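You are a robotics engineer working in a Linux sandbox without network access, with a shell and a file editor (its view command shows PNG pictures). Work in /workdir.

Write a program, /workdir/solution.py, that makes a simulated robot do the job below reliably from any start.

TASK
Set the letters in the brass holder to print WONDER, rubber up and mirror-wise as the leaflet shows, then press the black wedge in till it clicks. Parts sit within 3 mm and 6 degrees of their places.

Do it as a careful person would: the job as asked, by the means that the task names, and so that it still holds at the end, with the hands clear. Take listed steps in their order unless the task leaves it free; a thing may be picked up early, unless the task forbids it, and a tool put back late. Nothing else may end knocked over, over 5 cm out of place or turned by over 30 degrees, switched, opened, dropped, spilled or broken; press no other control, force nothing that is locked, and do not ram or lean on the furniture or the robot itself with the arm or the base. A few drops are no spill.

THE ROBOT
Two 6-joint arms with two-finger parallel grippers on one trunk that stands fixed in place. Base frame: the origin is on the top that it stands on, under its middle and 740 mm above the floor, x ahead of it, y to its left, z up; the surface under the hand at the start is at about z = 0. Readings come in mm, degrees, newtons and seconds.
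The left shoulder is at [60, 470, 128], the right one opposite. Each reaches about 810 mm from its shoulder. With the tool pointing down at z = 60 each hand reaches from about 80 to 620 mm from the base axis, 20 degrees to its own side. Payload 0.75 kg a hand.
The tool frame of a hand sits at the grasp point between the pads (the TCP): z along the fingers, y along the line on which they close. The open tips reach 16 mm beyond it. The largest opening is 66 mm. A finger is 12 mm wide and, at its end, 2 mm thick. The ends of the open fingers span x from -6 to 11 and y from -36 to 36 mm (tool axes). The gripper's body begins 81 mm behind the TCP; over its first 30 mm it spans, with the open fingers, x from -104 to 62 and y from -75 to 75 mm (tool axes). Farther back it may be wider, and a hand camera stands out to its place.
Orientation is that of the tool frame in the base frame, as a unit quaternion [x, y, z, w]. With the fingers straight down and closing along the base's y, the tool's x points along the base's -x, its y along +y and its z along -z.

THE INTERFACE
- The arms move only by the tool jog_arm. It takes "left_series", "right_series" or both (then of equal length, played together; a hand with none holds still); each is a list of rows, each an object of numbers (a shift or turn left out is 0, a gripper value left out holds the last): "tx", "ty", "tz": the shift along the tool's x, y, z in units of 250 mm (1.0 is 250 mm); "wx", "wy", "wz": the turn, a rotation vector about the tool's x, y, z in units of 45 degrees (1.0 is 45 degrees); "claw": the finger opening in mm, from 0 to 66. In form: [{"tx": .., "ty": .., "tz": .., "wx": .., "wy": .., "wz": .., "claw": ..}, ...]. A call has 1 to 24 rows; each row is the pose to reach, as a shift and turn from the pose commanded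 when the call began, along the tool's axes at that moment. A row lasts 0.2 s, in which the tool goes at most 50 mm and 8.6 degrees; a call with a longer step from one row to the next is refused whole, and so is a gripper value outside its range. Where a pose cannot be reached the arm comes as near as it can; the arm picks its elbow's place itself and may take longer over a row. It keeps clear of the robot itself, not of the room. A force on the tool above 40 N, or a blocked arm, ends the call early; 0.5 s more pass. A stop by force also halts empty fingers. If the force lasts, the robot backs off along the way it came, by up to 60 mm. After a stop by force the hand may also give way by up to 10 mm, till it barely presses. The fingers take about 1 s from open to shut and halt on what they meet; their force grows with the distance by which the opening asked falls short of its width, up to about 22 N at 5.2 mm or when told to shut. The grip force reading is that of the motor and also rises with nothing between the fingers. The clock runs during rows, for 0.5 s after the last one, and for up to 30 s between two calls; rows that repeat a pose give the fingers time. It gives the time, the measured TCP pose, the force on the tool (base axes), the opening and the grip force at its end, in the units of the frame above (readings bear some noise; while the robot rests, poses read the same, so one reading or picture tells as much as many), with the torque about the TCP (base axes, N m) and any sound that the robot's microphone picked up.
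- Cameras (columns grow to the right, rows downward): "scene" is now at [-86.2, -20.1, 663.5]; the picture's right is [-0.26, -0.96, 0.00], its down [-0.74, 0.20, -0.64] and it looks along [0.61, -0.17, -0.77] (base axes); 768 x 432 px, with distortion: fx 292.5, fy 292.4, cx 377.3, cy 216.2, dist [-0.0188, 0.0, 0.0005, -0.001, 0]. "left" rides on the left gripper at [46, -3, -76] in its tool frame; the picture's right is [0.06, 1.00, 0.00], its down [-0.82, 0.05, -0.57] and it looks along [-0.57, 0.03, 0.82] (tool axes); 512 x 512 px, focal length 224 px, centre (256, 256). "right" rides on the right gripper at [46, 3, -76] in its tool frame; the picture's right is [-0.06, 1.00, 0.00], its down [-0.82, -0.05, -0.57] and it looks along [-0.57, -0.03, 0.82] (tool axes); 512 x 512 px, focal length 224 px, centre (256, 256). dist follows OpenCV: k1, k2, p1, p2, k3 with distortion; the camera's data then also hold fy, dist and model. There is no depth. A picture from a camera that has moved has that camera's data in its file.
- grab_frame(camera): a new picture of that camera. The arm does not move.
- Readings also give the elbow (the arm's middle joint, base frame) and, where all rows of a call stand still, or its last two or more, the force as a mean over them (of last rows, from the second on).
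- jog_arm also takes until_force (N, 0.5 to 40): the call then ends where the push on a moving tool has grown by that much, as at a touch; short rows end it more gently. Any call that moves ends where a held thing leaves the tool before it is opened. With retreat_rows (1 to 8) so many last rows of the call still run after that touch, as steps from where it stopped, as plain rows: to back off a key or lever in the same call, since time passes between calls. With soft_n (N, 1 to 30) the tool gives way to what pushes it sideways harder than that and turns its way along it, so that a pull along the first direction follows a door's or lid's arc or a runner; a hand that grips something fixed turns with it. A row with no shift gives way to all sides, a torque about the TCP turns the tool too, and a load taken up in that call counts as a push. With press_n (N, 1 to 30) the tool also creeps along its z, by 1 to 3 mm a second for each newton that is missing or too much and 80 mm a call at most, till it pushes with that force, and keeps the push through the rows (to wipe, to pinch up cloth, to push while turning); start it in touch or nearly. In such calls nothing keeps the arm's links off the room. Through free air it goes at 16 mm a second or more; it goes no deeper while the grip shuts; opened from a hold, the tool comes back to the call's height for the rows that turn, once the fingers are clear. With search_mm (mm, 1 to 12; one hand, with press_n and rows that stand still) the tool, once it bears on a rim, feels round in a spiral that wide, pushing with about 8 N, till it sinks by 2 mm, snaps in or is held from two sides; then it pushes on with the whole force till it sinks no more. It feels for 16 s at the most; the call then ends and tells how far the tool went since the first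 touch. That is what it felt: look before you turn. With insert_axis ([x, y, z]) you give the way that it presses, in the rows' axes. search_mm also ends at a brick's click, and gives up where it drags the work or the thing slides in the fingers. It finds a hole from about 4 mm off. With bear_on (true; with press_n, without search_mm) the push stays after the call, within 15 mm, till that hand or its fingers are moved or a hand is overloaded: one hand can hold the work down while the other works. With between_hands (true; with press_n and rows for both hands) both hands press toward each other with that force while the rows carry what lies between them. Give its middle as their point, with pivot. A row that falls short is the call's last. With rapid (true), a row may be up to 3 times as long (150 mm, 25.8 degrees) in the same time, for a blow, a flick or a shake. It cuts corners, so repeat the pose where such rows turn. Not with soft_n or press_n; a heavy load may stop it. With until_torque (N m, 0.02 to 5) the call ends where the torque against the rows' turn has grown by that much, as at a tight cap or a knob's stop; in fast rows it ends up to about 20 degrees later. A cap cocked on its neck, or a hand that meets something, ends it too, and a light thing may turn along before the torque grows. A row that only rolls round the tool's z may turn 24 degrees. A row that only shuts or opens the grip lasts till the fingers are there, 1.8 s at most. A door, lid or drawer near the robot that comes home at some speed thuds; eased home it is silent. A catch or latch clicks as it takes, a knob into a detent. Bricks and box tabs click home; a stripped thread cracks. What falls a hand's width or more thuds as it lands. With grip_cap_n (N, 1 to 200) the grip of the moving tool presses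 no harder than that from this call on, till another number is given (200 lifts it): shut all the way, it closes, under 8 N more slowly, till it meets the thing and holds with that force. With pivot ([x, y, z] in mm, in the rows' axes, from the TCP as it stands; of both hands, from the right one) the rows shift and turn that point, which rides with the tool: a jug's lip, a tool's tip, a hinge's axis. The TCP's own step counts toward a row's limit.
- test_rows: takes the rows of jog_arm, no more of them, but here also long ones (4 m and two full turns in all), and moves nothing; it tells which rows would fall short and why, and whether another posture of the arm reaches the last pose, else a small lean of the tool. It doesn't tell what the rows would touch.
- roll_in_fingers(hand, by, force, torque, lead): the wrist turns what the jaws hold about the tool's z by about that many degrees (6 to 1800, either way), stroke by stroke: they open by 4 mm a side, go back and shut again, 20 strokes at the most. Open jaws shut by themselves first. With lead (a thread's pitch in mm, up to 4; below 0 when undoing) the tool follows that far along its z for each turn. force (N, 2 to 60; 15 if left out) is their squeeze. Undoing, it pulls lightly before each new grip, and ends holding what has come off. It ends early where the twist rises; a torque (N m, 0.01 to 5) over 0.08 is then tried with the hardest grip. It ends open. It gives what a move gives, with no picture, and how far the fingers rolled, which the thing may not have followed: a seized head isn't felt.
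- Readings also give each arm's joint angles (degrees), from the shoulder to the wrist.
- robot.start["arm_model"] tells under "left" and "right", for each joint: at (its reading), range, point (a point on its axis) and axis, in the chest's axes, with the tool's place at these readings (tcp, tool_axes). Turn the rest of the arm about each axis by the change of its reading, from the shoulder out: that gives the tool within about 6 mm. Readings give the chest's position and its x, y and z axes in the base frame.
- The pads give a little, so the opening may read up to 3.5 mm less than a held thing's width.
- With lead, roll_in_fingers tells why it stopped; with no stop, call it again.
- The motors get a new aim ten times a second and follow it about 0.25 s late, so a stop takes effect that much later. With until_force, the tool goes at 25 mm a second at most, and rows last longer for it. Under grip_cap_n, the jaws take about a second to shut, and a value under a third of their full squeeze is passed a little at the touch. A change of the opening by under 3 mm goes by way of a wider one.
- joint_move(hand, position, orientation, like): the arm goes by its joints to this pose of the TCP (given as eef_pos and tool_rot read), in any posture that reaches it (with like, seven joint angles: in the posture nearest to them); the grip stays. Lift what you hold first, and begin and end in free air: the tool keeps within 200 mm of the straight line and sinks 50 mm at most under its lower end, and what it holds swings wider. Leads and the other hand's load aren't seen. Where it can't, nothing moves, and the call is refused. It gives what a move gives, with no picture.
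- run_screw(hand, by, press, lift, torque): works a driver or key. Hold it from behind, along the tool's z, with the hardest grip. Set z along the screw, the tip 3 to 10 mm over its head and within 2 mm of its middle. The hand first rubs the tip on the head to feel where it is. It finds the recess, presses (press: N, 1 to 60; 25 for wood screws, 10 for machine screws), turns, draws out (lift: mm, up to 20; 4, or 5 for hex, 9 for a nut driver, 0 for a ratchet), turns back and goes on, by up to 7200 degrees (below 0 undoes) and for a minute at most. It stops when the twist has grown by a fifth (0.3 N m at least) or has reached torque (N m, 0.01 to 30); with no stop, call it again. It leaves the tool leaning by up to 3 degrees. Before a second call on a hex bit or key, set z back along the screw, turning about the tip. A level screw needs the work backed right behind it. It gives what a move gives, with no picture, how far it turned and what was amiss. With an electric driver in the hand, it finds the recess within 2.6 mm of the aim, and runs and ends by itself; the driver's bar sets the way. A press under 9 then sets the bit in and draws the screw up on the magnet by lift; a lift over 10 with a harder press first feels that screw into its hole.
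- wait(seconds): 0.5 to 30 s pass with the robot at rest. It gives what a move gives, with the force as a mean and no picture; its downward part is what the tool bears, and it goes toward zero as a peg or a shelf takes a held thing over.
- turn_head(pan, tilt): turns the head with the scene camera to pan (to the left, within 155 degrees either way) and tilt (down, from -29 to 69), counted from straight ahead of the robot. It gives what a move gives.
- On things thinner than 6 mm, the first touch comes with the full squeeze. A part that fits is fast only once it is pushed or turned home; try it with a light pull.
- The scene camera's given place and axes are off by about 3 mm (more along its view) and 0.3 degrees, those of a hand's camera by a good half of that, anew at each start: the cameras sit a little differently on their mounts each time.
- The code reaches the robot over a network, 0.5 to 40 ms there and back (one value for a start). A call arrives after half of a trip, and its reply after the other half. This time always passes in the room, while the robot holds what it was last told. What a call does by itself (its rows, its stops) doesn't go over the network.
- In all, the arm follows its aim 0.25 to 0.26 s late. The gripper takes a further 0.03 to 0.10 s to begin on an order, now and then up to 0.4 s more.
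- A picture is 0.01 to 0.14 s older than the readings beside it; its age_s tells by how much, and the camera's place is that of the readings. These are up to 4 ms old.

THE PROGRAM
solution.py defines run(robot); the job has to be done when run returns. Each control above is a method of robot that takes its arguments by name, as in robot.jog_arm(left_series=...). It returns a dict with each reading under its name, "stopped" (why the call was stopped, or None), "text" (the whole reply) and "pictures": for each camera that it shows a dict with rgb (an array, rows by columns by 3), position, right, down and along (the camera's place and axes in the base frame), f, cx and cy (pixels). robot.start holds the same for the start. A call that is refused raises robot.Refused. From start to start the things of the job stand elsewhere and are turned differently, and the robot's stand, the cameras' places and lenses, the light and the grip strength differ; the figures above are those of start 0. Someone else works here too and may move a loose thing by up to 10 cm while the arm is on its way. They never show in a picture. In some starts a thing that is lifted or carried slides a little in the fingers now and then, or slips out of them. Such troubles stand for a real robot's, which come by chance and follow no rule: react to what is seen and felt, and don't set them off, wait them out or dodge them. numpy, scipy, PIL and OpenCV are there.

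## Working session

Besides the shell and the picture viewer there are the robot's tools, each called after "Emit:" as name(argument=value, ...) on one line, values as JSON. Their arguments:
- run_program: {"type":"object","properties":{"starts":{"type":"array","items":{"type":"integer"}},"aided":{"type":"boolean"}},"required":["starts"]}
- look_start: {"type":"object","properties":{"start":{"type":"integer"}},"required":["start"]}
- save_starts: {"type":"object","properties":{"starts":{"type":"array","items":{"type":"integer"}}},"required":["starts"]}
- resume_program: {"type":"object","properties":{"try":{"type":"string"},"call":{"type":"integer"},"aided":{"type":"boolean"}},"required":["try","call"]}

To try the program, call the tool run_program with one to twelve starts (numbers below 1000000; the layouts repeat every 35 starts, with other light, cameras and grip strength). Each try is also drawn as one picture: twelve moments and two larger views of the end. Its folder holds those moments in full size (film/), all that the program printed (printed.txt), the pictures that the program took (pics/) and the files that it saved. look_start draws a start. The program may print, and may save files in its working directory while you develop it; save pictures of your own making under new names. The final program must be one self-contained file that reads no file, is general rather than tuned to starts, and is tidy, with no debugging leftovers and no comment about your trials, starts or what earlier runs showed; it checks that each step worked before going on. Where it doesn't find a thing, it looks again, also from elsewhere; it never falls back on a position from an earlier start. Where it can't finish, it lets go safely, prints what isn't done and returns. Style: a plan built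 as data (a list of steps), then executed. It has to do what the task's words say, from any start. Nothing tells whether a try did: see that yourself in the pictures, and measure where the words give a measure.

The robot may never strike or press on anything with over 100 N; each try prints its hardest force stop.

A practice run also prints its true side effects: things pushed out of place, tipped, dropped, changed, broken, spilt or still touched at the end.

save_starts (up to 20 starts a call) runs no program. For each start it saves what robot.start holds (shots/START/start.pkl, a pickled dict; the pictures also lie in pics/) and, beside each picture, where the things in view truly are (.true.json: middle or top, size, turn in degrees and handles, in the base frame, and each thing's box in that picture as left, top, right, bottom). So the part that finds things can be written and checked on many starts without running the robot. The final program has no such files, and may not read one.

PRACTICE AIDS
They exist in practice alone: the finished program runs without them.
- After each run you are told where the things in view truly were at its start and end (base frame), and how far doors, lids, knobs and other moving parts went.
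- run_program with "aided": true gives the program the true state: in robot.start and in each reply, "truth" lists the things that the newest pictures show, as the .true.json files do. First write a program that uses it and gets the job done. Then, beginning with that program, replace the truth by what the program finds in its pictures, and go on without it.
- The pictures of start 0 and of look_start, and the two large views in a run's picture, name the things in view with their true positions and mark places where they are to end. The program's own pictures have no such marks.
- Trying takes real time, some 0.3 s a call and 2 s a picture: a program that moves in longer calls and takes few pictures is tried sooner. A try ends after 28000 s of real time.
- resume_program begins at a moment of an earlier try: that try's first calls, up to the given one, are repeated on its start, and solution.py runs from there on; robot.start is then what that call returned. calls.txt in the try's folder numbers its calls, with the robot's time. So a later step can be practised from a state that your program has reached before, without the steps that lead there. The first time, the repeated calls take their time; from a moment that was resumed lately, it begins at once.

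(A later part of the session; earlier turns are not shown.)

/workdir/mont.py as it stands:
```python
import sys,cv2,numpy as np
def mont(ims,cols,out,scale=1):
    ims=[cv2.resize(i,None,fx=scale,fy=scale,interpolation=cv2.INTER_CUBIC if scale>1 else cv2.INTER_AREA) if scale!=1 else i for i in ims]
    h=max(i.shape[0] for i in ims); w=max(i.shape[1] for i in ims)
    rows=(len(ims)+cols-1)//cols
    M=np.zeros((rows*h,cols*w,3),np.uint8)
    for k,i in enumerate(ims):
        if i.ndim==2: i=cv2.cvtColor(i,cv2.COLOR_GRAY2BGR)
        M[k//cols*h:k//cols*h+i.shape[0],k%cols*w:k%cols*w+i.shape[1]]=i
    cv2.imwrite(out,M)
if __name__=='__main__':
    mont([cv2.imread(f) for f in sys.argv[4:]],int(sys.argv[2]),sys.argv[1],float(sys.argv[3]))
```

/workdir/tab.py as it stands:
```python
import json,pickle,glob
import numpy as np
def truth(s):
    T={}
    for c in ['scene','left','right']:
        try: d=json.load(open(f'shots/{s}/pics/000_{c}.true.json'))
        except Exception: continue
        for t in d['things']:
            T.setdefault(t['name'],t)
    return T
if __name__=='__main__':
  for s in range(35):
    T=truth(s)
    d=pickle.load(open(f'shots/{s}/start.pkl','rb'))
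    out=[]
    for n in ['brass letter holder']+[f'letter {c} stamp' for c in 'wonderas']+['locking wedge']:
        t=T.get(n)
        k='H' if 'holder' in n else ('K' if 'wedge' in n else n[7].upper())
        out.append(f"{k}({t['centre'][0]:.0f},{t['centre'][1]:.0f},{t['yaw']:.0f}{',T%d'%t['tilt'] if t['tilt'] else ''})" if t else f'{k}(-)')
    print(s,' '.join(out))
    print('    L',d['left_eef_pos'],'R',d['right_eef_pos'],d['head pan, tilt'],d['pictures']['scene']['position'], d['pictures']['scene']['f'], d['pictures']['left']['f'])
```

View /workdir/runs/005_start19/film.png

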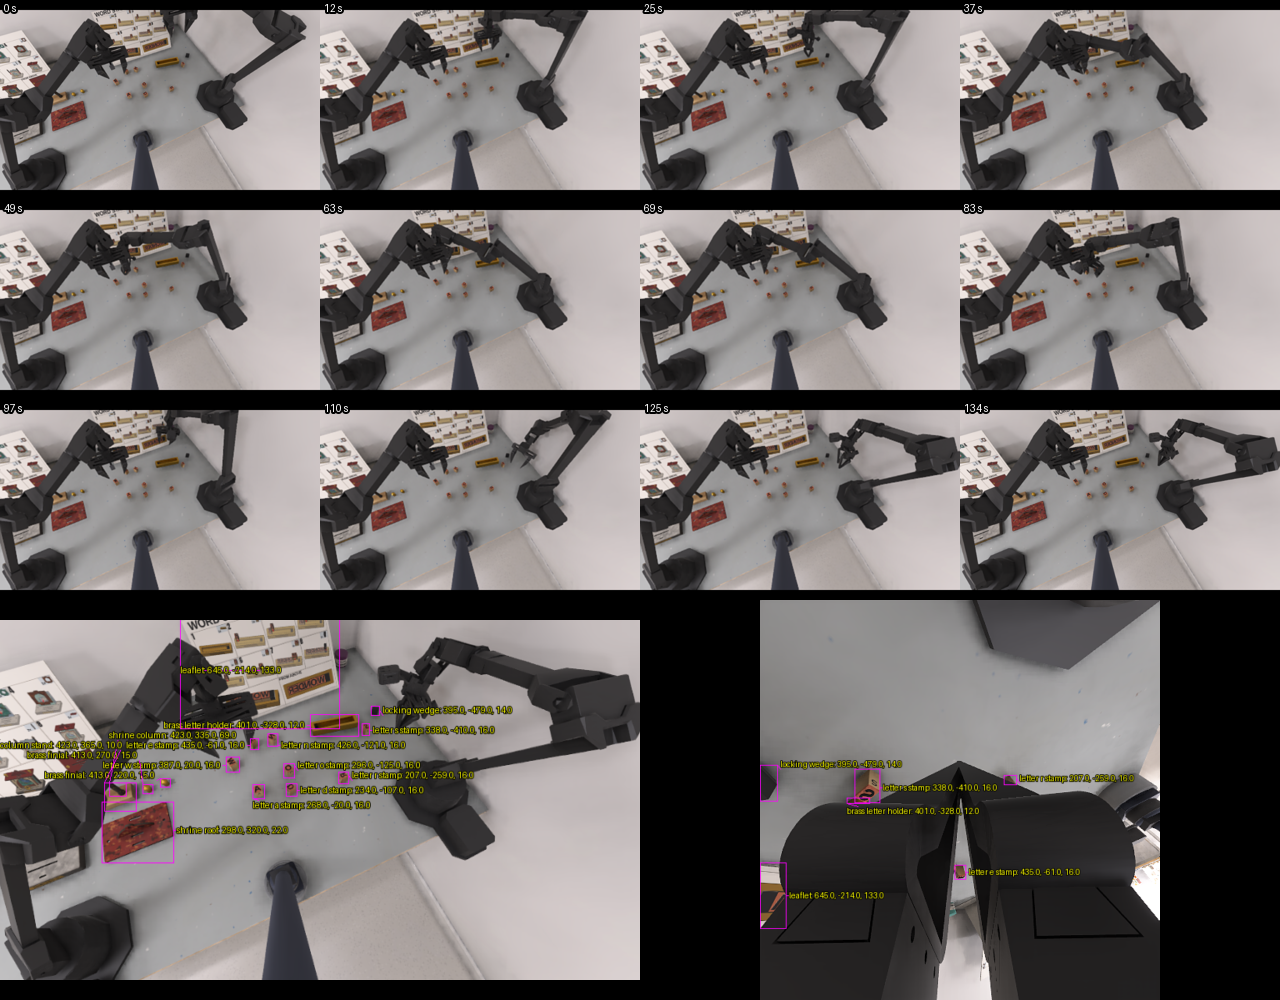

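```bash
cd /workdir; python3 -c "
import pickle,numpy as np
from dev import *
for s in (19,25):
  L=pickle.load(open(f'runs/005_start{s}/log.pkl','rb'))
  for e in L:
    r=e['read']; err=np.array(r['right_eef_pos'])-e['P']
    if np.linalg.norm(err)>9 or r['stopped']:
        print(s,e['tag'],e['P'],err,r['right_joint angles'],r['stopped']); 
        if np.linalg.norm(err)>40: break
" | head -20; grep -v grab runs/005_start19/calls.txt | head -30 | tr '\n' ';'
```

```text
19 letter r stamp [ 207. -259.   90.] [ 0.  -1.1 -6.6] [56.8, -22.3, 0.0, 143.1, -3.4, 42.5, 7.2] stopped in row 8 (right hand): the arm was blocked (upper arm on something outside); the commanded pose is now the measured one
19 letter e stamp [435. -61.  62.] [-11.4  13.4 -20.9] [49.6, 50.6, 0.0, 45.6, -0.7, 86.9, 104.7] None
19 letter e stamp [435. -61.  62.] [-12.   12.2 -21.9] [49.6, 50.6, 0.0, 45.8, -0.8, 87.0, 15.3] None
19 letter e stamp [435. -61.  62.] [-11.3  12.1 -22.3] [49.6, 50.6, 0.0, 45.8, -1.1, 86.9, -74.7] None
19 letter e stamp [435. -61.  90.] [-11.6  12.9 -32.3] [45.8, 36.2, 0.0, 70.3, 11.1, 61.3, -38.2] None
19 letter d stamp [ 234. -107.   62.] [ 89.9  33.6 -13.3] [55.2, 25.4, 0.0, 89.5, 3.2, 58.9, 29.7] None
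25 holder [ 356.25 -186.67  110.  ] [-0.25 -3.03 -9.8 ] [43.7, 14.1, 0.0, 96.2, -0.5, 70.9, -106.2] None
25 letter e stamp [ 152. -240.   90.] [ 0.7 -1.9 -6.9] [61.5, -23.0, 0.0, 143.6, 11.0, 45.7, -38.7] stopped in row 8 (right hand): the arm was blocked (upper arm on something outside); the commanded pose is now the measured one
25 letter d stamp [197. -63.  62.] [-13.9   1.6 -14.3] [74.3, 22.5, 0.0, 94.3, -2.4, 66.3, 86.9] None
25 letter d stamp [197. -63.  62.] [-14.5   0.1 -17. ] [74.3, 22.6, 0.0, 94.7, -2.3, 66.1, -2.7] None
25 letter d stamp [197. -63.  62.] [-14.3  -0.1 -17.1] [74.3, 22.6, 0.0, 94.7, -2.5, 66.1, -92.8] None
25 letter d stamp [197. -63.  90.] [-15.9   1.7 -24.4] [67.0, 15.2, 0.0, 103.6, 17.2, 55.3, -65.5] None
25 letter n stamp [ 392. -296.   62.] [ 5.3 21.9  3.3] [31.9, 13.5, 0.0, 104.6, -3.7, 62.8, 68.9] None
25 letter n stamp [ 392. -296.   62.] [ 5.  21.1  0.5] [31.7, 13.8, 0.0, 104.8, -3.7, 62.6, -20.6] None
25 letter n stamp [ 392. -296.   62.] [ 5.2 20.9  0.3] [31.7, 13.8, 0.0, 104.8, -3.8, 62.5, -110.7] None
25 letter n stamp [ 392. -296.   90.] [ 4.5 22.  -5.5] [22.3, 9.7, 0.0, 107.6, 17.9, 61.0, -86.0] None
25 letter o stamp [ 259. -219.   62.] [-0.6  8.9 -3.4] [54.4, 4.4, 0.0, 118.8, -3.3, 58.7, 120.6] None
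25 letter o stamp [ 259. -219.   62.] [-0.4  8.1 -4.1] [54.4, 4.6, 0.0, 118.9, -3.5, 58.7, 31.2] None
25 letter o stamp [ 259. -219.   90.] [-1.4  9.9 -8.8] [50.5, -7.6, 0.0, 129.9, 5.8, 42.1, -24.2] None
25 letter s stamp [ 338. -410.   62.] [16.6 17.9  9.3] [17.0, -1.9, 0.0, 123.9, -3.9, 57.9, 103.6] None
1 1.9 s jog_arm;2 3.7 s jog_arm;3 6.9 s jog_arm;5 8.8 s jog_arm;7 10.5 s jog_arm;9 12.4 s jog_arm;11 14.0 s jog_arm;13 15.5 s jog_arm;15 17.4 s jog_arm;17 19.2 s jog_arm;19 21.1 s jog_arm;21 24.6 s jog_arm;22 26.9 s jog_arm;23 29.0 s jog_arm;25 32.2 s jog_arm;27 34.3 s jog_arm;29 37.2 s jog_arm;30 40.7 s jog_arm;32 43.9 s jog_arm;34 47.0 s jog_arm;36 49.1 s jog_arm;38 50.5 s jog_arm;39 52.6 s jog_arm;41 55.7 s jog_arm;43 57.8 s jog_arm;45 59.8 s jog_arm;46 62.9 s jog_arm;48 66.0 s jog_arm;50 69.2 s jog_arm;52 71.3 s jog_arm;
```

```bash
cd /workdir; cat > topview.py <<'E'
import pickle,cv2,numpy as np,sys
from tab import truth
from mont import mont
def proj(p,X):
    R=np.array([p['right'],p['down'],p['along']]); c=(X-p['position'])@R.T
    x=c[...,0]/c[...,2]; y=c[...,1]/c[...,2]
    if 'dist' in p:
        k1,k2,p1,p2,k3=p['dist']; r2=x*x+y*y; g=1+k1*r2+k2*r2*r2+k3*r2**3
        x,y=x*g+2*p1*x*y+p2*(r2+2*x*x),y*g+p1*(r2+2*y*y)+2*p2*x*y
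    return np.stack([p['f']*x+p['cx'],p.get('fy',p['f'])*y+p['cy']],-1)
if __name__=='__main__':
  ims=[]
  for s in map(int,sys.argv[1:]):
    p=pickle.load(open(f'shots/{s}/start.pkl','rb'))['pictures']['scene']
    xs=np.arange(800,-200,-2.); ys=np.arange(300,-800,-2.)
    X=np.stack(np.broadcast_arrays(xs[:,None],ys[None,:],0.),-1)
    uv=proj(p,X).astype(np.float32)
    im=cv2.remap(p['rgb'][...,::-1],uv[...,0],uv[...,1],cv2.INTER_LINEAR).copy()
    for y in (-600,-650,-700,-470,0): 
        c=int((300-y)/2); cv2.line(im,(c,0),(c,40),(0,0,255),1); cv2.line(im,(c,240),(c,260),(0,0,255),1)
    for x in (500,550,600,60,0):
        r=int((800-x)/2); cv2.line(im,(100,r),(130,r),(255,0,0),1)
    cv2.putText(im,str(s),(5,20),0,.7,(0,0,0),2)
    ims.append(im)
  mont(ims,3,'my/a.png')
E
python3 topview.py 0 19 22 28 31 7; python3 -c "
from tab import *
for s in range(35):
    T=[]
    for c in ['scene','left','right']:
        T+=json.load(open(f'shots/{s}/pics/000_{c}.true.json'))['things']
    g=lambda n:sorted({(t['centre'][0],t['centre'][1],t['yaw']) for t in T if t['name']==n and t['centre'][1]<340})
    print(s,g('leaflet'),g('shrine roof'),g('plum paint tub'))
"
```

```text
0 [(631.0, -218.0, -89.0)] [(298.0, 320.0, -90.0)] [(678.0, -495.0, -105.0)]
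1 [] [(298.0, 320.0, -90.0)] []
2 [] [(298.0, 320.0, -90.0)] []
3 [] [(298.0, 320.0, -90.0)] []
4 [] [(298.0, 320.0, -90.0)] []
5 [(573.0, -193.0, -92.0)] [(248.0, 320.0, -90.0)] []
6 [] [(298.0, 320.0, -90.0)] []
7 [(505.0, -176.0, -98.0)] [] []
8 [] [(298.0, 270.0, -90.0)] []
9 [] [(298.0, 270.0, -90.0)] []
10 [] [(248.0, 320.0, -90.0)] []
11 [(605.0, -177.0, -90.0)] [(298.0, 320.0, -90.0)] [(678.0, -495.0, -105.0)]
12 [(608.0, -187.0, -91.0)] [(298.0, 320.0, -90.0)] []
13 [(617.0, -236.0, -91.0)] [(298.0, 320.0, -90.0)] []
14 [] [(248.0, 270.0, -90.0)] []
15 [(564.0, -187.0, -89.0)] [(248.0, 320.0, -90.0)] []
16 [] [(248.0, 320.0, -90.0)] []
17 [(629.0, -165.0, -89.0)] [(298.0, 320.0, -90.0)] []
18 [(613.0, -275.0, -94.0)] [(298.0, 270.0, -90.0)] []
19 [(619.0, -212.0, -90.0)] [(298.0, 320.0, -90.0)] []
20 [(580.0, -236.0, -89.0)] [(248.0, 320.0, -90.0)] []
21 [(622.0, -185.0, -89.0)] [(298.0, 320.0, -90.0)] []
22 [(589.0, -205.0, -91.0)] [(298.0, 270.0, -90.0)] []
23 [] [(298.0, 320.0, -90.0)] []
24 [] [(248.0, 270.0, -90.0)] []
25 [] [(298.0, 320.0, -90.0)] []
26 [(615.0, -229.0, -91.0)] [(298.0, 320.0, -90.0)] []
27 [] [(298.0, 320.0, -90.0)] []
28 [(512.0, -205.0, -89.0)] [] [(578.0, -545.0, -105.0)]
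29 [(621.0, -169.0, -90.0)] [(298.0, 320.0, -90.0)] []
30 [(589.0, -195.0, -95.0)] [(298.0, 320.0, -90.0)] [(678.0, -495.0, -105.0)]
31 [] [] [(578.0, -495.0, -105.0)]
32 [] [(298.0, 320.0, -90.0)] []
33 [] [(298.0, 320.0, -90.0)] []
34 [(629.0, -218.0, -89.0)] [(298.0, 320.0, -90.0)] []
```

View /workdir/my/a.png

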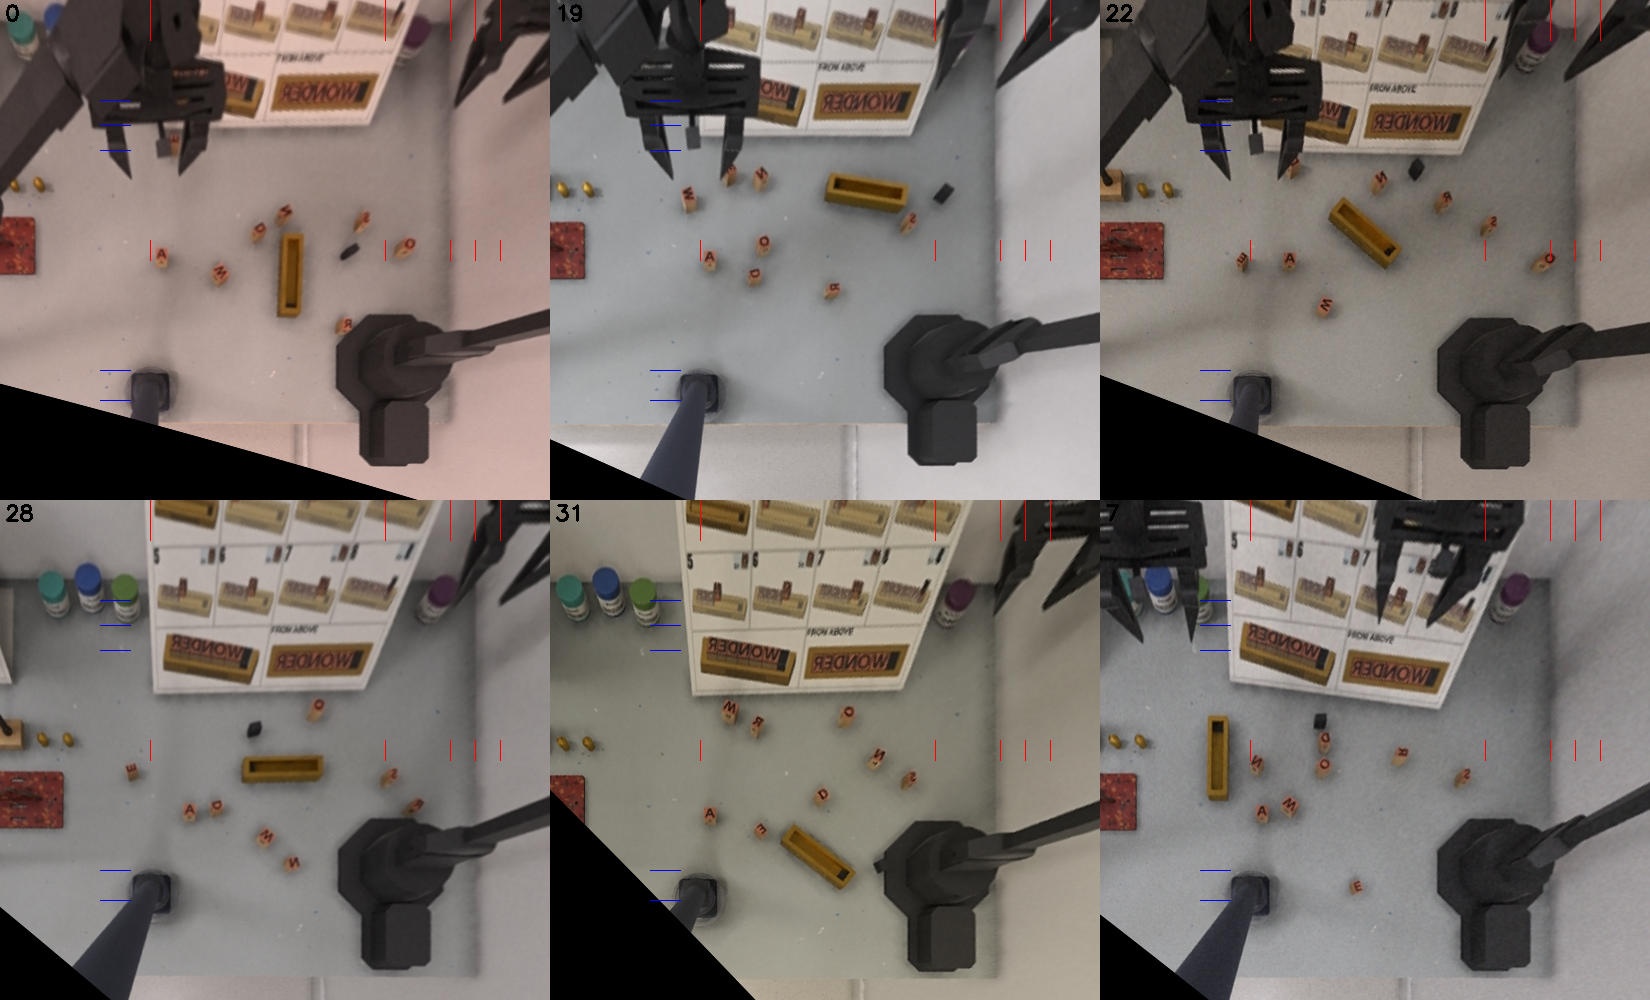

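```bash
cd /workdir; cat > cal1.py <<'E'
import pickle,cv2,numpy as np,sys
from scipy.spatial.transform import Rotation as Rot
from scipy.optimize import least_squares
from mont import mont
np.set_printoptions(suppress=True,precision=2,linewidth=170)
F=224.1;C=255.5
def T(R,p):
    M=np.eye(4);M[:3,:3]=R;M[:3,3]=p;return M
def camT(p):
    R=np.array([p['right'],p['down'],p['along']]).T; u,_,v=np.linalg.svd(R); return T(u@v,p['position'])
def ap(M,X): return X@M[:3,:3].T+M[:3,3]
def pr(M,X):
    c=ap(M,X); return F*c[...,:2]/c[...,2:]+C
def exp(v): return T(Rot.from_rotvec(v[:3]).as_matrix(),v[3:6])
def objT(t): return T(Rot.from_euler('z',t['yaw'],degrees=True).as_matrix(),[t['centre'][0],t['centre'][1],0])
def load(s,run='005'):
    return pickle.load(open(f'runs/{run}_start{s}/log.pkl','rb'))
def wb(rgb):
    im=rgb.astype(np.float32); s=im[::4,::4].reshape(-1,3); s=s[s.min(1)>70]
    m=np.median(s/s.mean(1,keepdims=True),0)
    return im/m
if __name__=='__main__':
    L=load(4); ims=[]
    for e in L:
        if e['tag']!='holder': continue
        t=[t for t in e['truth'] if 'holder' in t['name']][0]
        M=np.linalg.inv(camT(e['pic']))@objT(t)
        im=e['pic']['rgb'][...,::-1].copy()
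        X=np.array([[77,19.5,23],[77,-19.5,23],[-77,-19.5,23],[-77,19.5,23]])
        cv2.polylines(im,[np.int32(pr(M,X))],True,(0,0,255),1)
        ims.append(im[:340])
    mont(ims,3,'my/a.png')
E
python3 cal1.py
```

```text
(no output)
```

View /workdir/my/a.png

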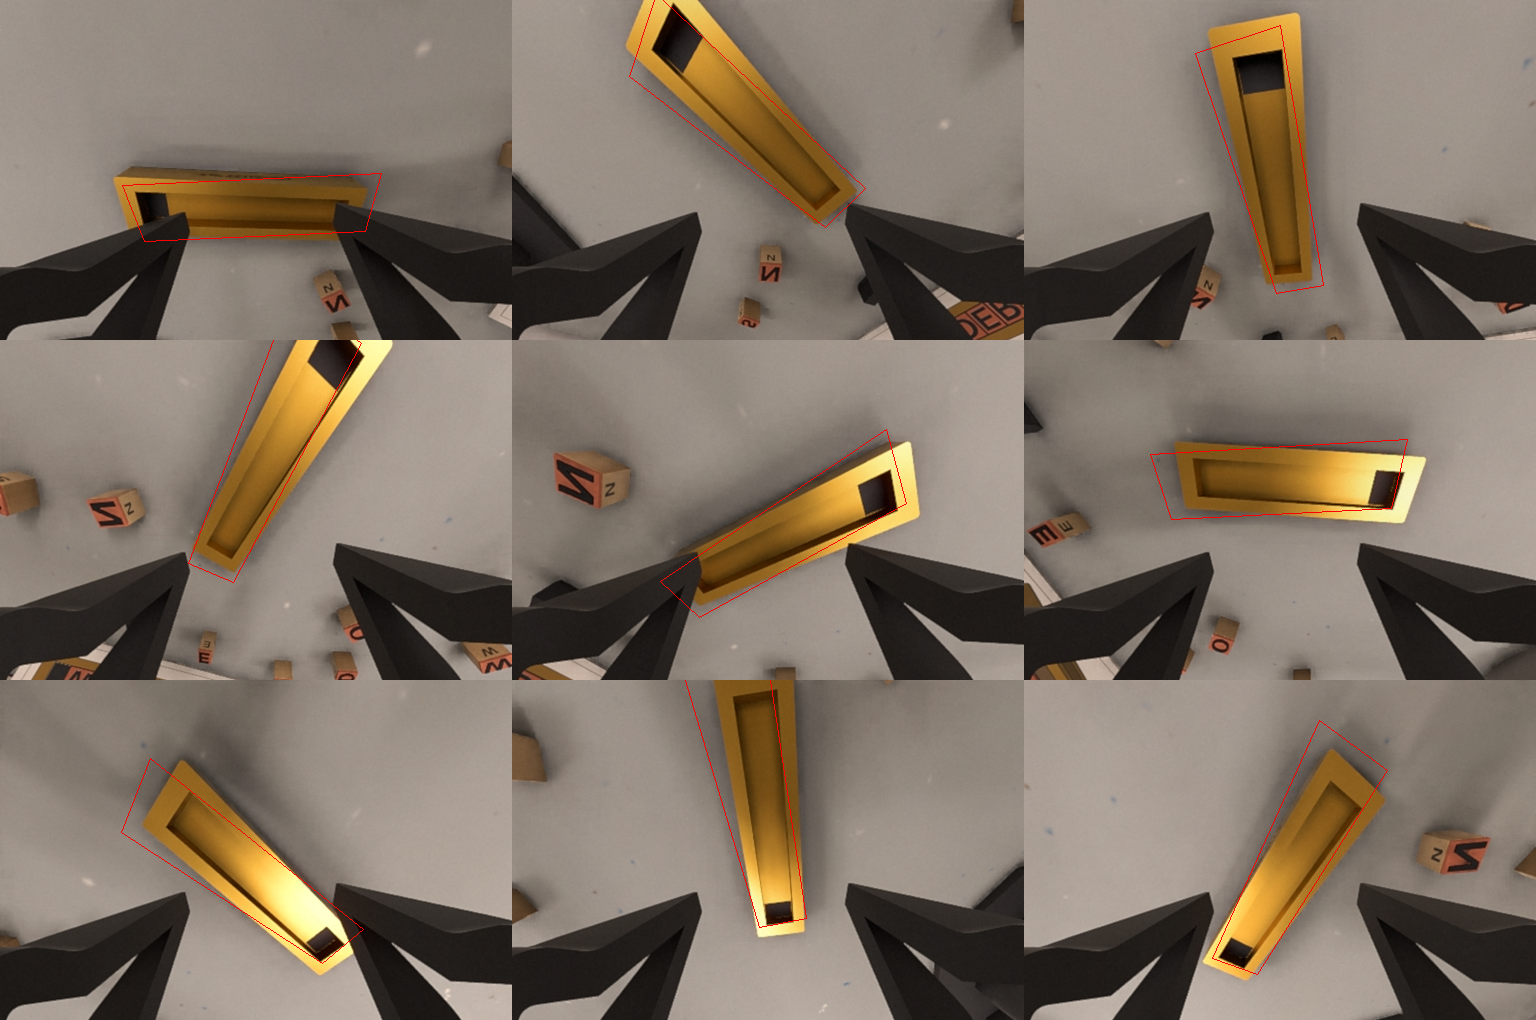

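```bash
cd /workdir; cat > cal2.py <<'E'
from cal1 import *
from scipy.ndimage import gaussian_filter1d
def box(x0,x1,y0,y1,z0,z1): return np.array([[x,y,z] for x in(x0,x1) for y in(y0,y1) for z in(z0,z1)],float)
def hull_edges(M,V):
    uv=pr(M,V).astype(np.float32); h=cv2.convexHull(uv,returnPoints=False,clockwise=False)[:,0]
    return [(h[i],h[(i+1)%len(h)]) for i in range(len(h))]
def finger_mask(im):
    g=im.max(2); ref=np.median(im[:150].mean(2))
    m=((g<0.45*ref)&(im[...,1]-im[...,2]<12)).astype(np.uint8)
    n,l=cv2.connectedComponents(cv2.morphologyEx(m,cv2.MORPH_OPEN,np.ones((3,3))))
    k=set(l[330:,:5].ravel())|set(l[330:,-5:].ravel()); k.discard(0)
    return cv2.dilate(np.isin(l,list(k)).astype(np.uint8),np.ones((9,9)))
def measure(ch,M,A,B,rng,mask,step=6,trim=3,signed=True):
    a,b=pr(M,A),pr(M,B); L=np.linalg.norm(b-a)
    n=int((L-2*trim)/step)
    if n<1: return []
    t=(b-a)/L; nn=np.array([t[1],-t[0]])
    s=trim+(np.arange(n)+.5)*(L-2*trim)/n
    c=a+s[:,None]*t
    o=np.arange(-rng-2,rng+2.01,.25); al=np.linspace(-step/2+.5,step/2-.5,step)
    g=(c[:,None,None]+o[None,:,None,None]*nn+al[None,None,:,None]*t).astype(np.float32)
    v=cv2.remap(ch,g[...,0].reshape(n,-1),g[...,1].reshape(n,-1),cv2.INTER_LINEAR).reshape(n,len(o),step,-1).mean(2)
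    d=gaussian_filter1d(v,2.4,axis=1,order=1)*4
    d=-d[...,0] if signed else np.linalg.norm(d,axis=2)
    out=[]
    za,zb=ap(M,A)[2],ap(M,B)[2]
    for i in range(n):
        x,y=c[i]
        if not(4<x<507 and 4<y<507) or mask[int(y),int(x)]: continue
        k=8+np.argmax((d[i]*np.exp(-.5*(o/rng/1.2)**2))[8:-8])
        while 8<k<len(o)-9 and max(d[i,k-1],d[i,k+1])>d[i,k]: k+=1 if d[i,k+1]>d[i,k-1] else -1
        if k<=8 or k>=len(o)-9 or d[i,k]<3: continue
        off=o[k]+.25*.5*(d[i,k-1]-d[i,k+1])/(d[i,k-1]-2*d[i,k]+d[i,k+1])
        f=s[i]/L; f=f*za/(f*za+(1-f)*zb)
        out.append((f,c[i]+off*nn,nn,d[i,k]))
    return out
def holder_model(p):
    Lh,W,H,x0,x1,wi,zf,xp=p
    V=np.vstack([box(-Lh/2,Lh/2,-W/2,W/2,0,H),[[x0,-wi/2,H],[x1,-wi/2,H],[x1,wi/2,H],[x0,wi/2,H],[xp,-wi/2,zf],[xp,wi/2,zf],[x0,-wi/2,zf],[x0,wi/2,zf]]])
    return V
def collect(im,M,V,rng,mask,inner):
    yel=im[...,1]-im[...,2]; O=[]
    for i,j in hull_edges(M,V[:8]):
        if V[i,2]!=V[j,2]: continue
        O+=[(i,j)+m for m in measure(yel,M,V[i],V[j],rng,mask,trim=6)]
    if inner:
        cam=np.linalg.inv(M)[:3,3]
        for i,j,ok in [(8,9,cam[1]>-3),(9,10,cam[0]<58),(10,11,cam[1]<3),(11,8,cam[0]>-58),(12,13,abs(cam[1])<25 and cam[0]<120),(14,15,abs(cam[1])<25 and cam[0]>-20)]:
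            if ok: O+=[(i,j)+m for m in measure(im,M,V[i],V[j],rng,mask,trim=5,signed=False)]
    return O
def resid(M,V,O):
    I=np.array([o[0] for o in O]);J=np.array([o[1] for o in O]);f=np.array([o[2] for o in O])[:,None]
    return ((pr(M,V[I]*(1-f)+V[J]*f)-np.array([o[3] for o in O]))*np.array([o[4] for o in O])).sum(1)
def fit(M,V,O,sc):
    r=least_squares(lambda v:np.r_[resid(M@exp(v),V,O),v[:3]*3,v[3:]*.02],np.zeros(6),loss='cauchy',f_scale=sc,x_scale=[.01]*3+[1]*3)
    return M@exp(r.x)
if __name__=='__main__':
    p=np.array([154,39,23,-69,64,23,6,50.]); D=[]
    for s in (4,19,25):
        for e in load(s):
            if e['tag']!='holder': continue
            t=[t for t in e['truth'] if 'holder' in t['name']][0]
            M=np.linalg.inv(camT(e['pic']))@objT(t); im=wb(e['pic']['rgb']); mask=finger_mask(im); V=holder_model(p)
            for rng in (30,16,8,4,3):
                O=collect(im,M,V,rng,mask,False); M=fit(M,V,O,rng/5)
            D.append([s,e,im,mask,M,t])
    for it,rng in enumerate((6,4,3,2,2)):
        V=holder_model(p); OO=[collect(d[2],d[4],V,rng,d[3],True) for d in D]
        def f(x):
            V=holder_model(np.r_[154,x[:7]])
            return np.concatenate([resid(d[4]@exp(x[7+6*k:13+6*k]),V,O) for k,(d,O) in enumerate(zip(D,OO))])
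        r=least_squares(f,np.r_[p[1:],np.zeros(6*len(D))],loss='cauchy',f_scale=rng/6,x_scale='jac',max_nfev=15)
        p[1:]=r.x[:7]
        for k,d in enumerate(D): d[4]=d[4]@exp(r.x[7+6*k:13+6*k])
        print(p,np.median(abs(r.fun)))
    out=[]
    for d,O in zip(D,OO):
        s,e,im,mask,M,t=d
        Ct=objT(t)@np.linalg.inv(M); Cr=camT(e['pic']); E=Ct@np.linalg.inv(Cr); tcp=np.array(e['read']['right_eef_pos'])
        print(s,np.array(e['read']['right_joint angles']).round(),'rot',Rot.from_matrix(E[:3,:3]).as_rotvec(degrees=True),'tcp',ap(E,tcp)-tcp,len(O),np.median(abs(resid(M,holder_model(p),O))).round(2))
        out.append((s,e['read']['right_joint angles'],Cr,Ct,tcp))
    pickle.dump(out,open('my/holderfits.pkl','wb'))
E
time python3 cal2.py
```

```text
[154.  39.  23. -69.  64.  23.   6.  50.] 0.13161630928514445
[154.  39.  23. -69.  64.  23.   6.  50.] 0.12583690136671571
[154.  39.  23. -69.  64.  23.   6.  50.] 0.12358063459395469
[154.    39.08  22.84 -67.9   63.62  22.57   8.31  48.81] 0.08414466915329424
[154.    39.09  22.79 -66.89  63.38  22.56  10.99  48.04] 0.07825583469954772
4 [ 51.  -2.   0. 122.  -0.  60. 151.] rot [-3.   -2.32  6.12] tcp [1.77 5.56 1.84] 91 0.09
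4 [ 45.  -7.   0. 122.  -0.  65. 105.] rot [-3.19 -2.85  6.04] tcp [0.16 2.52 1.73] 139 0.07
4 [ 51.  -4.   0. 124.  -0.  60.  72.] rot [-3.79 -2.22  6.2 ] tcp [1.52 2.86 1.08] 142 0.09
4 [ 48.  -2.   0. 116.  -0.  66.  28.] rot [-2.64 -3.89  5.68] tcp [-0.59  0.26  2.26] 130 0.08
4 [ 50.  -5.   0. 126.  -0.  60.   0.] rot [-9.49 -2.07  5.84] tcp [ 6.68  4.22 12.57] 101 0.12
4 [ 52.  -2.   0. 116.  -0.  66. -28.] rot [-2.12 -4.11  5.54] tcp [2.   0.98 0.95] 127 0.12
4 [ 48.  -3.   0. 124.  -0.  60. -71.] rot [-6.73 -4.27  5.25] tcp [1.3  6.44 3.7 ] 115 0.1
4 [  54.   -7.    0.  122.   -0.   66. -105.] rot [-5.14 -3.53  6.09] tcp [ 2.23  8.51 -1.24] 127 0.12
4 [  49.   -2.    0.  122.   -0.   60. -151.] rot [ 1.75 -4.9   6.44] tcp [-0.87  1.89  7.66] 115 0.06
19 [ 23.  10.   0. 106.   0.  64. 150.] rot [-0.01 -3.29  0.66] tcp [-5.99 -1.79 -1.69] 132 0.16
19 [ 19.   6.   0. 107.   0.  68. 106.] rot [0.8  1.74 0.66] tcp [-0.02 -2.48 -2.78] 165 0.09
19 [ 24.   8.   0. 109.   0.  63.  71.] rot [1.11 1.5  0.71] tcp [ 0.42 -3.   -2.27] 119 0.07
19 [ 21.  10.   0. 101.   0.  70.  28.] rot [0.9  1.72 0.69] tcp [ 1.69 -1.72 -2.25] 127 0.07
19 [ 23.   8.   0. 111.   0.  63.   0.] rot [2.32 9.18 0.5 ] tcp [6.33 1.45 7.82] 107 0.08
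19 [ 24.  10.   0. 101.   0.  70. -28.] rot [1.41 3.14 0.73] tcp [ 3.09 -1.89 -2.33] 127 0.08
19 [ 21.   9.   0. 109.   0.  63. -71.] rot [ 0.94 -0.18  0.58] tcp [-1.45 -0.42 -2.41] 140 0.09
19 [  26.    6.    0.  108.    0.   68. -106.] rot [ 0.66 -0.63  0.66] tcp [-3.9  -0.84 -3.22] 136 0.1
19 [  22.    9.    0.  107.    0.   64. -151.] rot [1.2  0.21 0.4 ] tcp [-2.92 -2.24 -2.58] 102 0.15
25 [ 41.  18.   0.  94.  -0.  68. 151.] rot [-2.73  0.02  0.9 ] tcp [ 2.45 -4.16  3.15] 111 0.05
25 [ 38.  14.   0.  96.  -0.  71. 107.] rot [-2.12  0.31  0.86] tcp [ 3.01 -5.18  2.93] 138 0.08
25 [42. 16.  0. 98. -0. 66. 72.] rot [-2.41  0.26  0.92] tcp [ 3.91 -4.76  3.12] 119 0.06
25 [39. 18.  0. 88. -0. 74. 29.] rot [-2.54  0.32  0.78] tcp [ 4.62 -4.17  2.52] 125 0.05
25 [40. 16.  0. 99. -0. 66.  0.] rot [-2.75  0.24  1.01] tcp [ 4.46 -4.44  3.12] 135 0.05
25 [ 42.  19.   0.  88.  -0.  74. -28.] rot [-2.83 -0.29  0.69] tcp [ 3.38 -3.49  2.57] 134 0.06
25 [ 40.  17.   0.  97.  -1.  67. -70.] rot [-3.59 -0.24  0.81] tcp [ 3.26 -2.46  2.76] 90 0.1
25 [  44.   14.    0.   96.   -0.   71. -106.] rot [-2.75 -0.02  0.84] tcp [ 3.3  -3.76  2.57] 131 0.05
25 [  40.   18.    0.   95.   -0.   68. -150.] rot [-3.    0.27  0.95] tcp [ 3.1  -2.96  2.65] 133 0.05
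real	0m12.169s
user	0m16.401s
sys	0m0.204s
```

```bash
cd /workdir; cat > cal3.py <<'E'
from cal2 import *
import cal2
def holder_model(p):
    Lh,W,H,x0,x1,wi,zf,xp=p
    return np.vstack([box(-Lh/2,Lh/2,-W/2,W/2,0,H),[[x0,-wi/2,H],[x1,-wi/2,H],[x1,wi/2,H],[x0,wi/2,H],[xp,-wi/2,zf],[xp,wi/2,zf],[x0,-wi/2,zf],[x0,wi/2,zf]]])
def collect2(im,M,V,rng,mask):
    O=collect(im,M,V,rng,mask,True); cam=np.linalg.inv(M)[:3,3]
    for i,j,ok in [(12,14,cam[1]>20),(13,15,cam[1]<-20)]:
        if ok: O+=[(i,j)+m for m in measure(im,M,V[i],V[j],rng,mask,trim=10,signed=False)]
    return O
p=np.array([154,39,23,-67,64,22.6,12,48.]); D=[]
for s,run in ((4,'005'),(19,'005'),(25,'005')):
    for e in load(s,run):
        if e['tag']!='holder': continue
        t=[t for t in e['truth'] if 'holder' in t['name']][0]
        M=np.linalg.inv(camT(e['pic']))@objT(t); im=wb(e['pic']['rgb']); mask=finger_mask(im); V=holder_model(p)
        for rng in (30,16,8,4,3):
            O=collect(im,M,V,rng,mask,False); M=fit(M,V,O,rng/5)
        for rng in (6,4,3):
            O=collect2(im,M,V,rng,mask); M=fit(M,V,O,rng/5)
        D.append([s,e,im,mask,M,t])
for it,rng in enumerate((4,3,2,2)):
    V=holder_model(p); OO=[collect2(d[2],d[4],V,rng,d[3]) for d in D]
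    def f(x):
        V=holder_model(np.r_[154,p[1:]+x[:7]])
        return np.concatenate([resid(d[4]@exp(x[7+6*k:13+6*k]),V,O) for k,(d,O) in enumerate(zip(D,OO))])
    r=least_squares(f,np.zeros(7+6*len(D)),loss='cauchy',f_scale=rng/4,x_scale=np.r_[np.ones(7),np.tile([.01]*3+[1]*3,len(D))],max_nfev=15)
    p[1:]+=r.x[:7]
    for k,d in enumerate(D): d[4]=d[4]@exp(r.x[7+6*k:13+6*k])
    print(p,np.median(abs(r.fun)))
V=holder_model(p)
import collections
st=collections.defaultdict(list)
ims=[];out=[]
for d,O in zip(D,OO):
    s,e,im,mask,M,t=d
    for o,r in zip(O,resid(M,V,O)): st[tuple(sorted(o[:2]))].append(r)
    Ct=objT(t)@np.linalg.inv(M); Cr=camT(e['pic']); E=Ct@np.linalg.inv(Cr); tcp=np.array(e['read']['right_eef_pos'])
    print(s,np.array(e['read']['right_joint angles']).round()[6],'rot',Rot.from_matrix(E[:3,:3]).as_rotvec(degrees=True),'tcp',ap(E,tcp)-tcp)
    out.append((s,e['read']['right_joint angles'],Cr,Ct,tcp))
    v=cv2.resize(e['pic']['rgb'][...,::-1],None,fx=3,fy=3,interpolation=cv2.INTER_CUBIC)
    for q in pr(M,V): cv2.circle(v,tuple(np.int32(q*3+1.5)),2,(255,0,0),-1)
    ims.append(v[:900,300:1300])
for k in sorted(st): print(k,len(st[k]),np.percentile(st[k],[10,50,90]))
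pickle.dump(out,open('my/holderfits.pkl','wb'))
mont([ims[2],ims[5]],2,'my/a.png',.8)
E
time python3 cal3.py | sed 's/np.int32//g'
```

```text
[154.    39.17  21.04 -66.81  65.63  22.63   9.57  49.05] 0.10267694591468278
[154.    39.2   21.64 -66.83  66.61  22.6    9.67  48.85] 0.09138687907691431
[154.    39.18  21.73 -66.85  66.72  22.59   9.87  48.49] 0.0857109609969486
[154.    39.17  21.73 -66.86  66.74  22.6    9.87  48.39] 0.0877512461286126
4 151.0 rot [-2.61 -2.51  6.13] tcp [ 0.92  4.59 -0.06]
4 105.0 rot [-1.72 -3.13  6.  ] tcp [-0.11  0.26  0.25]
4 72.0 rot [-3.82 -2.03  6.18] tcp [1.81 2.92 0.17]
4 28.0 rot [-3.22 -3.76  5.69] tcp [-0.72  1.21  1.47]
4 0.0 rot [-9.52 -2.13  5.78] tcp [ 5.82  4.45 11.52]
4 -28.0 rot [-2.44 -4.21  5.55] tcp [ 1.66  1.49 -0.11]
4 -71.0 rot [-6.35 -4.4   5.22] tcp [1.21 6.02 2.77]
4 -105.0 rot [-3.82 -3.32  6.01] tcp [ 3.76  6.51 -0.83]
4 -151.0 rot [-1.49 -2.63  6.05] tcp [3.03 3.62 0.16]
19 150.0 rot [0.27 0.19 0.7 ] tcp [-2.41 -1.88 -3.48]
19 106.0 rot [0.94 2.2  0.65] tcp [ 0.65 -2.5  -3.6 ]
19 71.0 rot [0.98 1.39 0.67] tcp [ 0.37 -2.79 -3.42]
19 28.0 rot [0.97 1.91 0.69] tcp [ 2.02 -1.86 -3.41]
19 0.0 rot [2.53 9.2  0.53] tcp [6.27 0.49 6.76]
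19 -28.0 rot [1.08 2.35 0.71] tcp [ 1.93 -1.16 -3.09]
19 -71.0 rot [0.95 0.05 0.59] tcp [-1.22 -0.4  -3.28]
19 -106.0 rot [0.96 0.51 0.65] tcp [-2.32 -1.18 -3.52]
19 -151.0 rot [0.98 1.35 0.49] tcp [-1.55 -1.7  -3.54]
25 151.0 rot [-2.65  0.19  0.87] tcp [ 2.77 -4.35  1.83]
25 107.0 rot [-1.96  0.33  0.86] tcp [ 3.04 -5.47  1.76]
25 72.0 rot [-2.8   0.17  0.88] tcp [ 3.83 -4.3   2.07]
25 29.0 rot [-3.9  -0.07  0.76] tcp [ 3.98 -2.01  1.74]
25 0.0 rot [-2.84  0.39  1.04] tcp [ 4.68 -4.34  2.19]
25 -28.0 rot [-2.7   0.02  0.72] tcp [ 4.02 -3.64  1.55]
25 -70.0 rot [-2.07  0.23  0.82] tcp [ 3.76 -4.18  1.64]
25 -106.0 rot [-2.82 -0.14  0.82] tcp [ 3.03 -3.67  1.54]
25 -150.0 rot [-2.83  0.2   0.93] tcp [ 2.96 -3.18  1.76]
((0), (4)) 233 [-0.2   0.    0.19]
((1), (3)) 177 [-0.18 -0.01  0.16]
((1), (5)) 722 [-0.19 -0.03  0.14]
((2), (6)) 277 [-0.13  0.02  0.26]
((3), (7)) 712 [-0.15  0.02  0.18]
((5), (7)) 171 [-0.17 -0.    0.13]
(8, 9) 458 [-0.2  -0.01  0.12]
(8, 11) 101 [-0.18  0.02  0.14]
(9, 10) 85 [-0.56 -0.01  0.19]
(10, 11) 458 [-0.15  0.03  0.18]
(12, 13) 4 [-0.46 -0.03  0.14]
(12, 14) 94 [-0.18  0.13  0.84]
(13, 15) 167 [-0.51  0.12  0.33]
(14, 15) 40 [-0.23  0.    0.69]
real	0m22.602s
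user	0m30.421s
sys	0m0.284s
```

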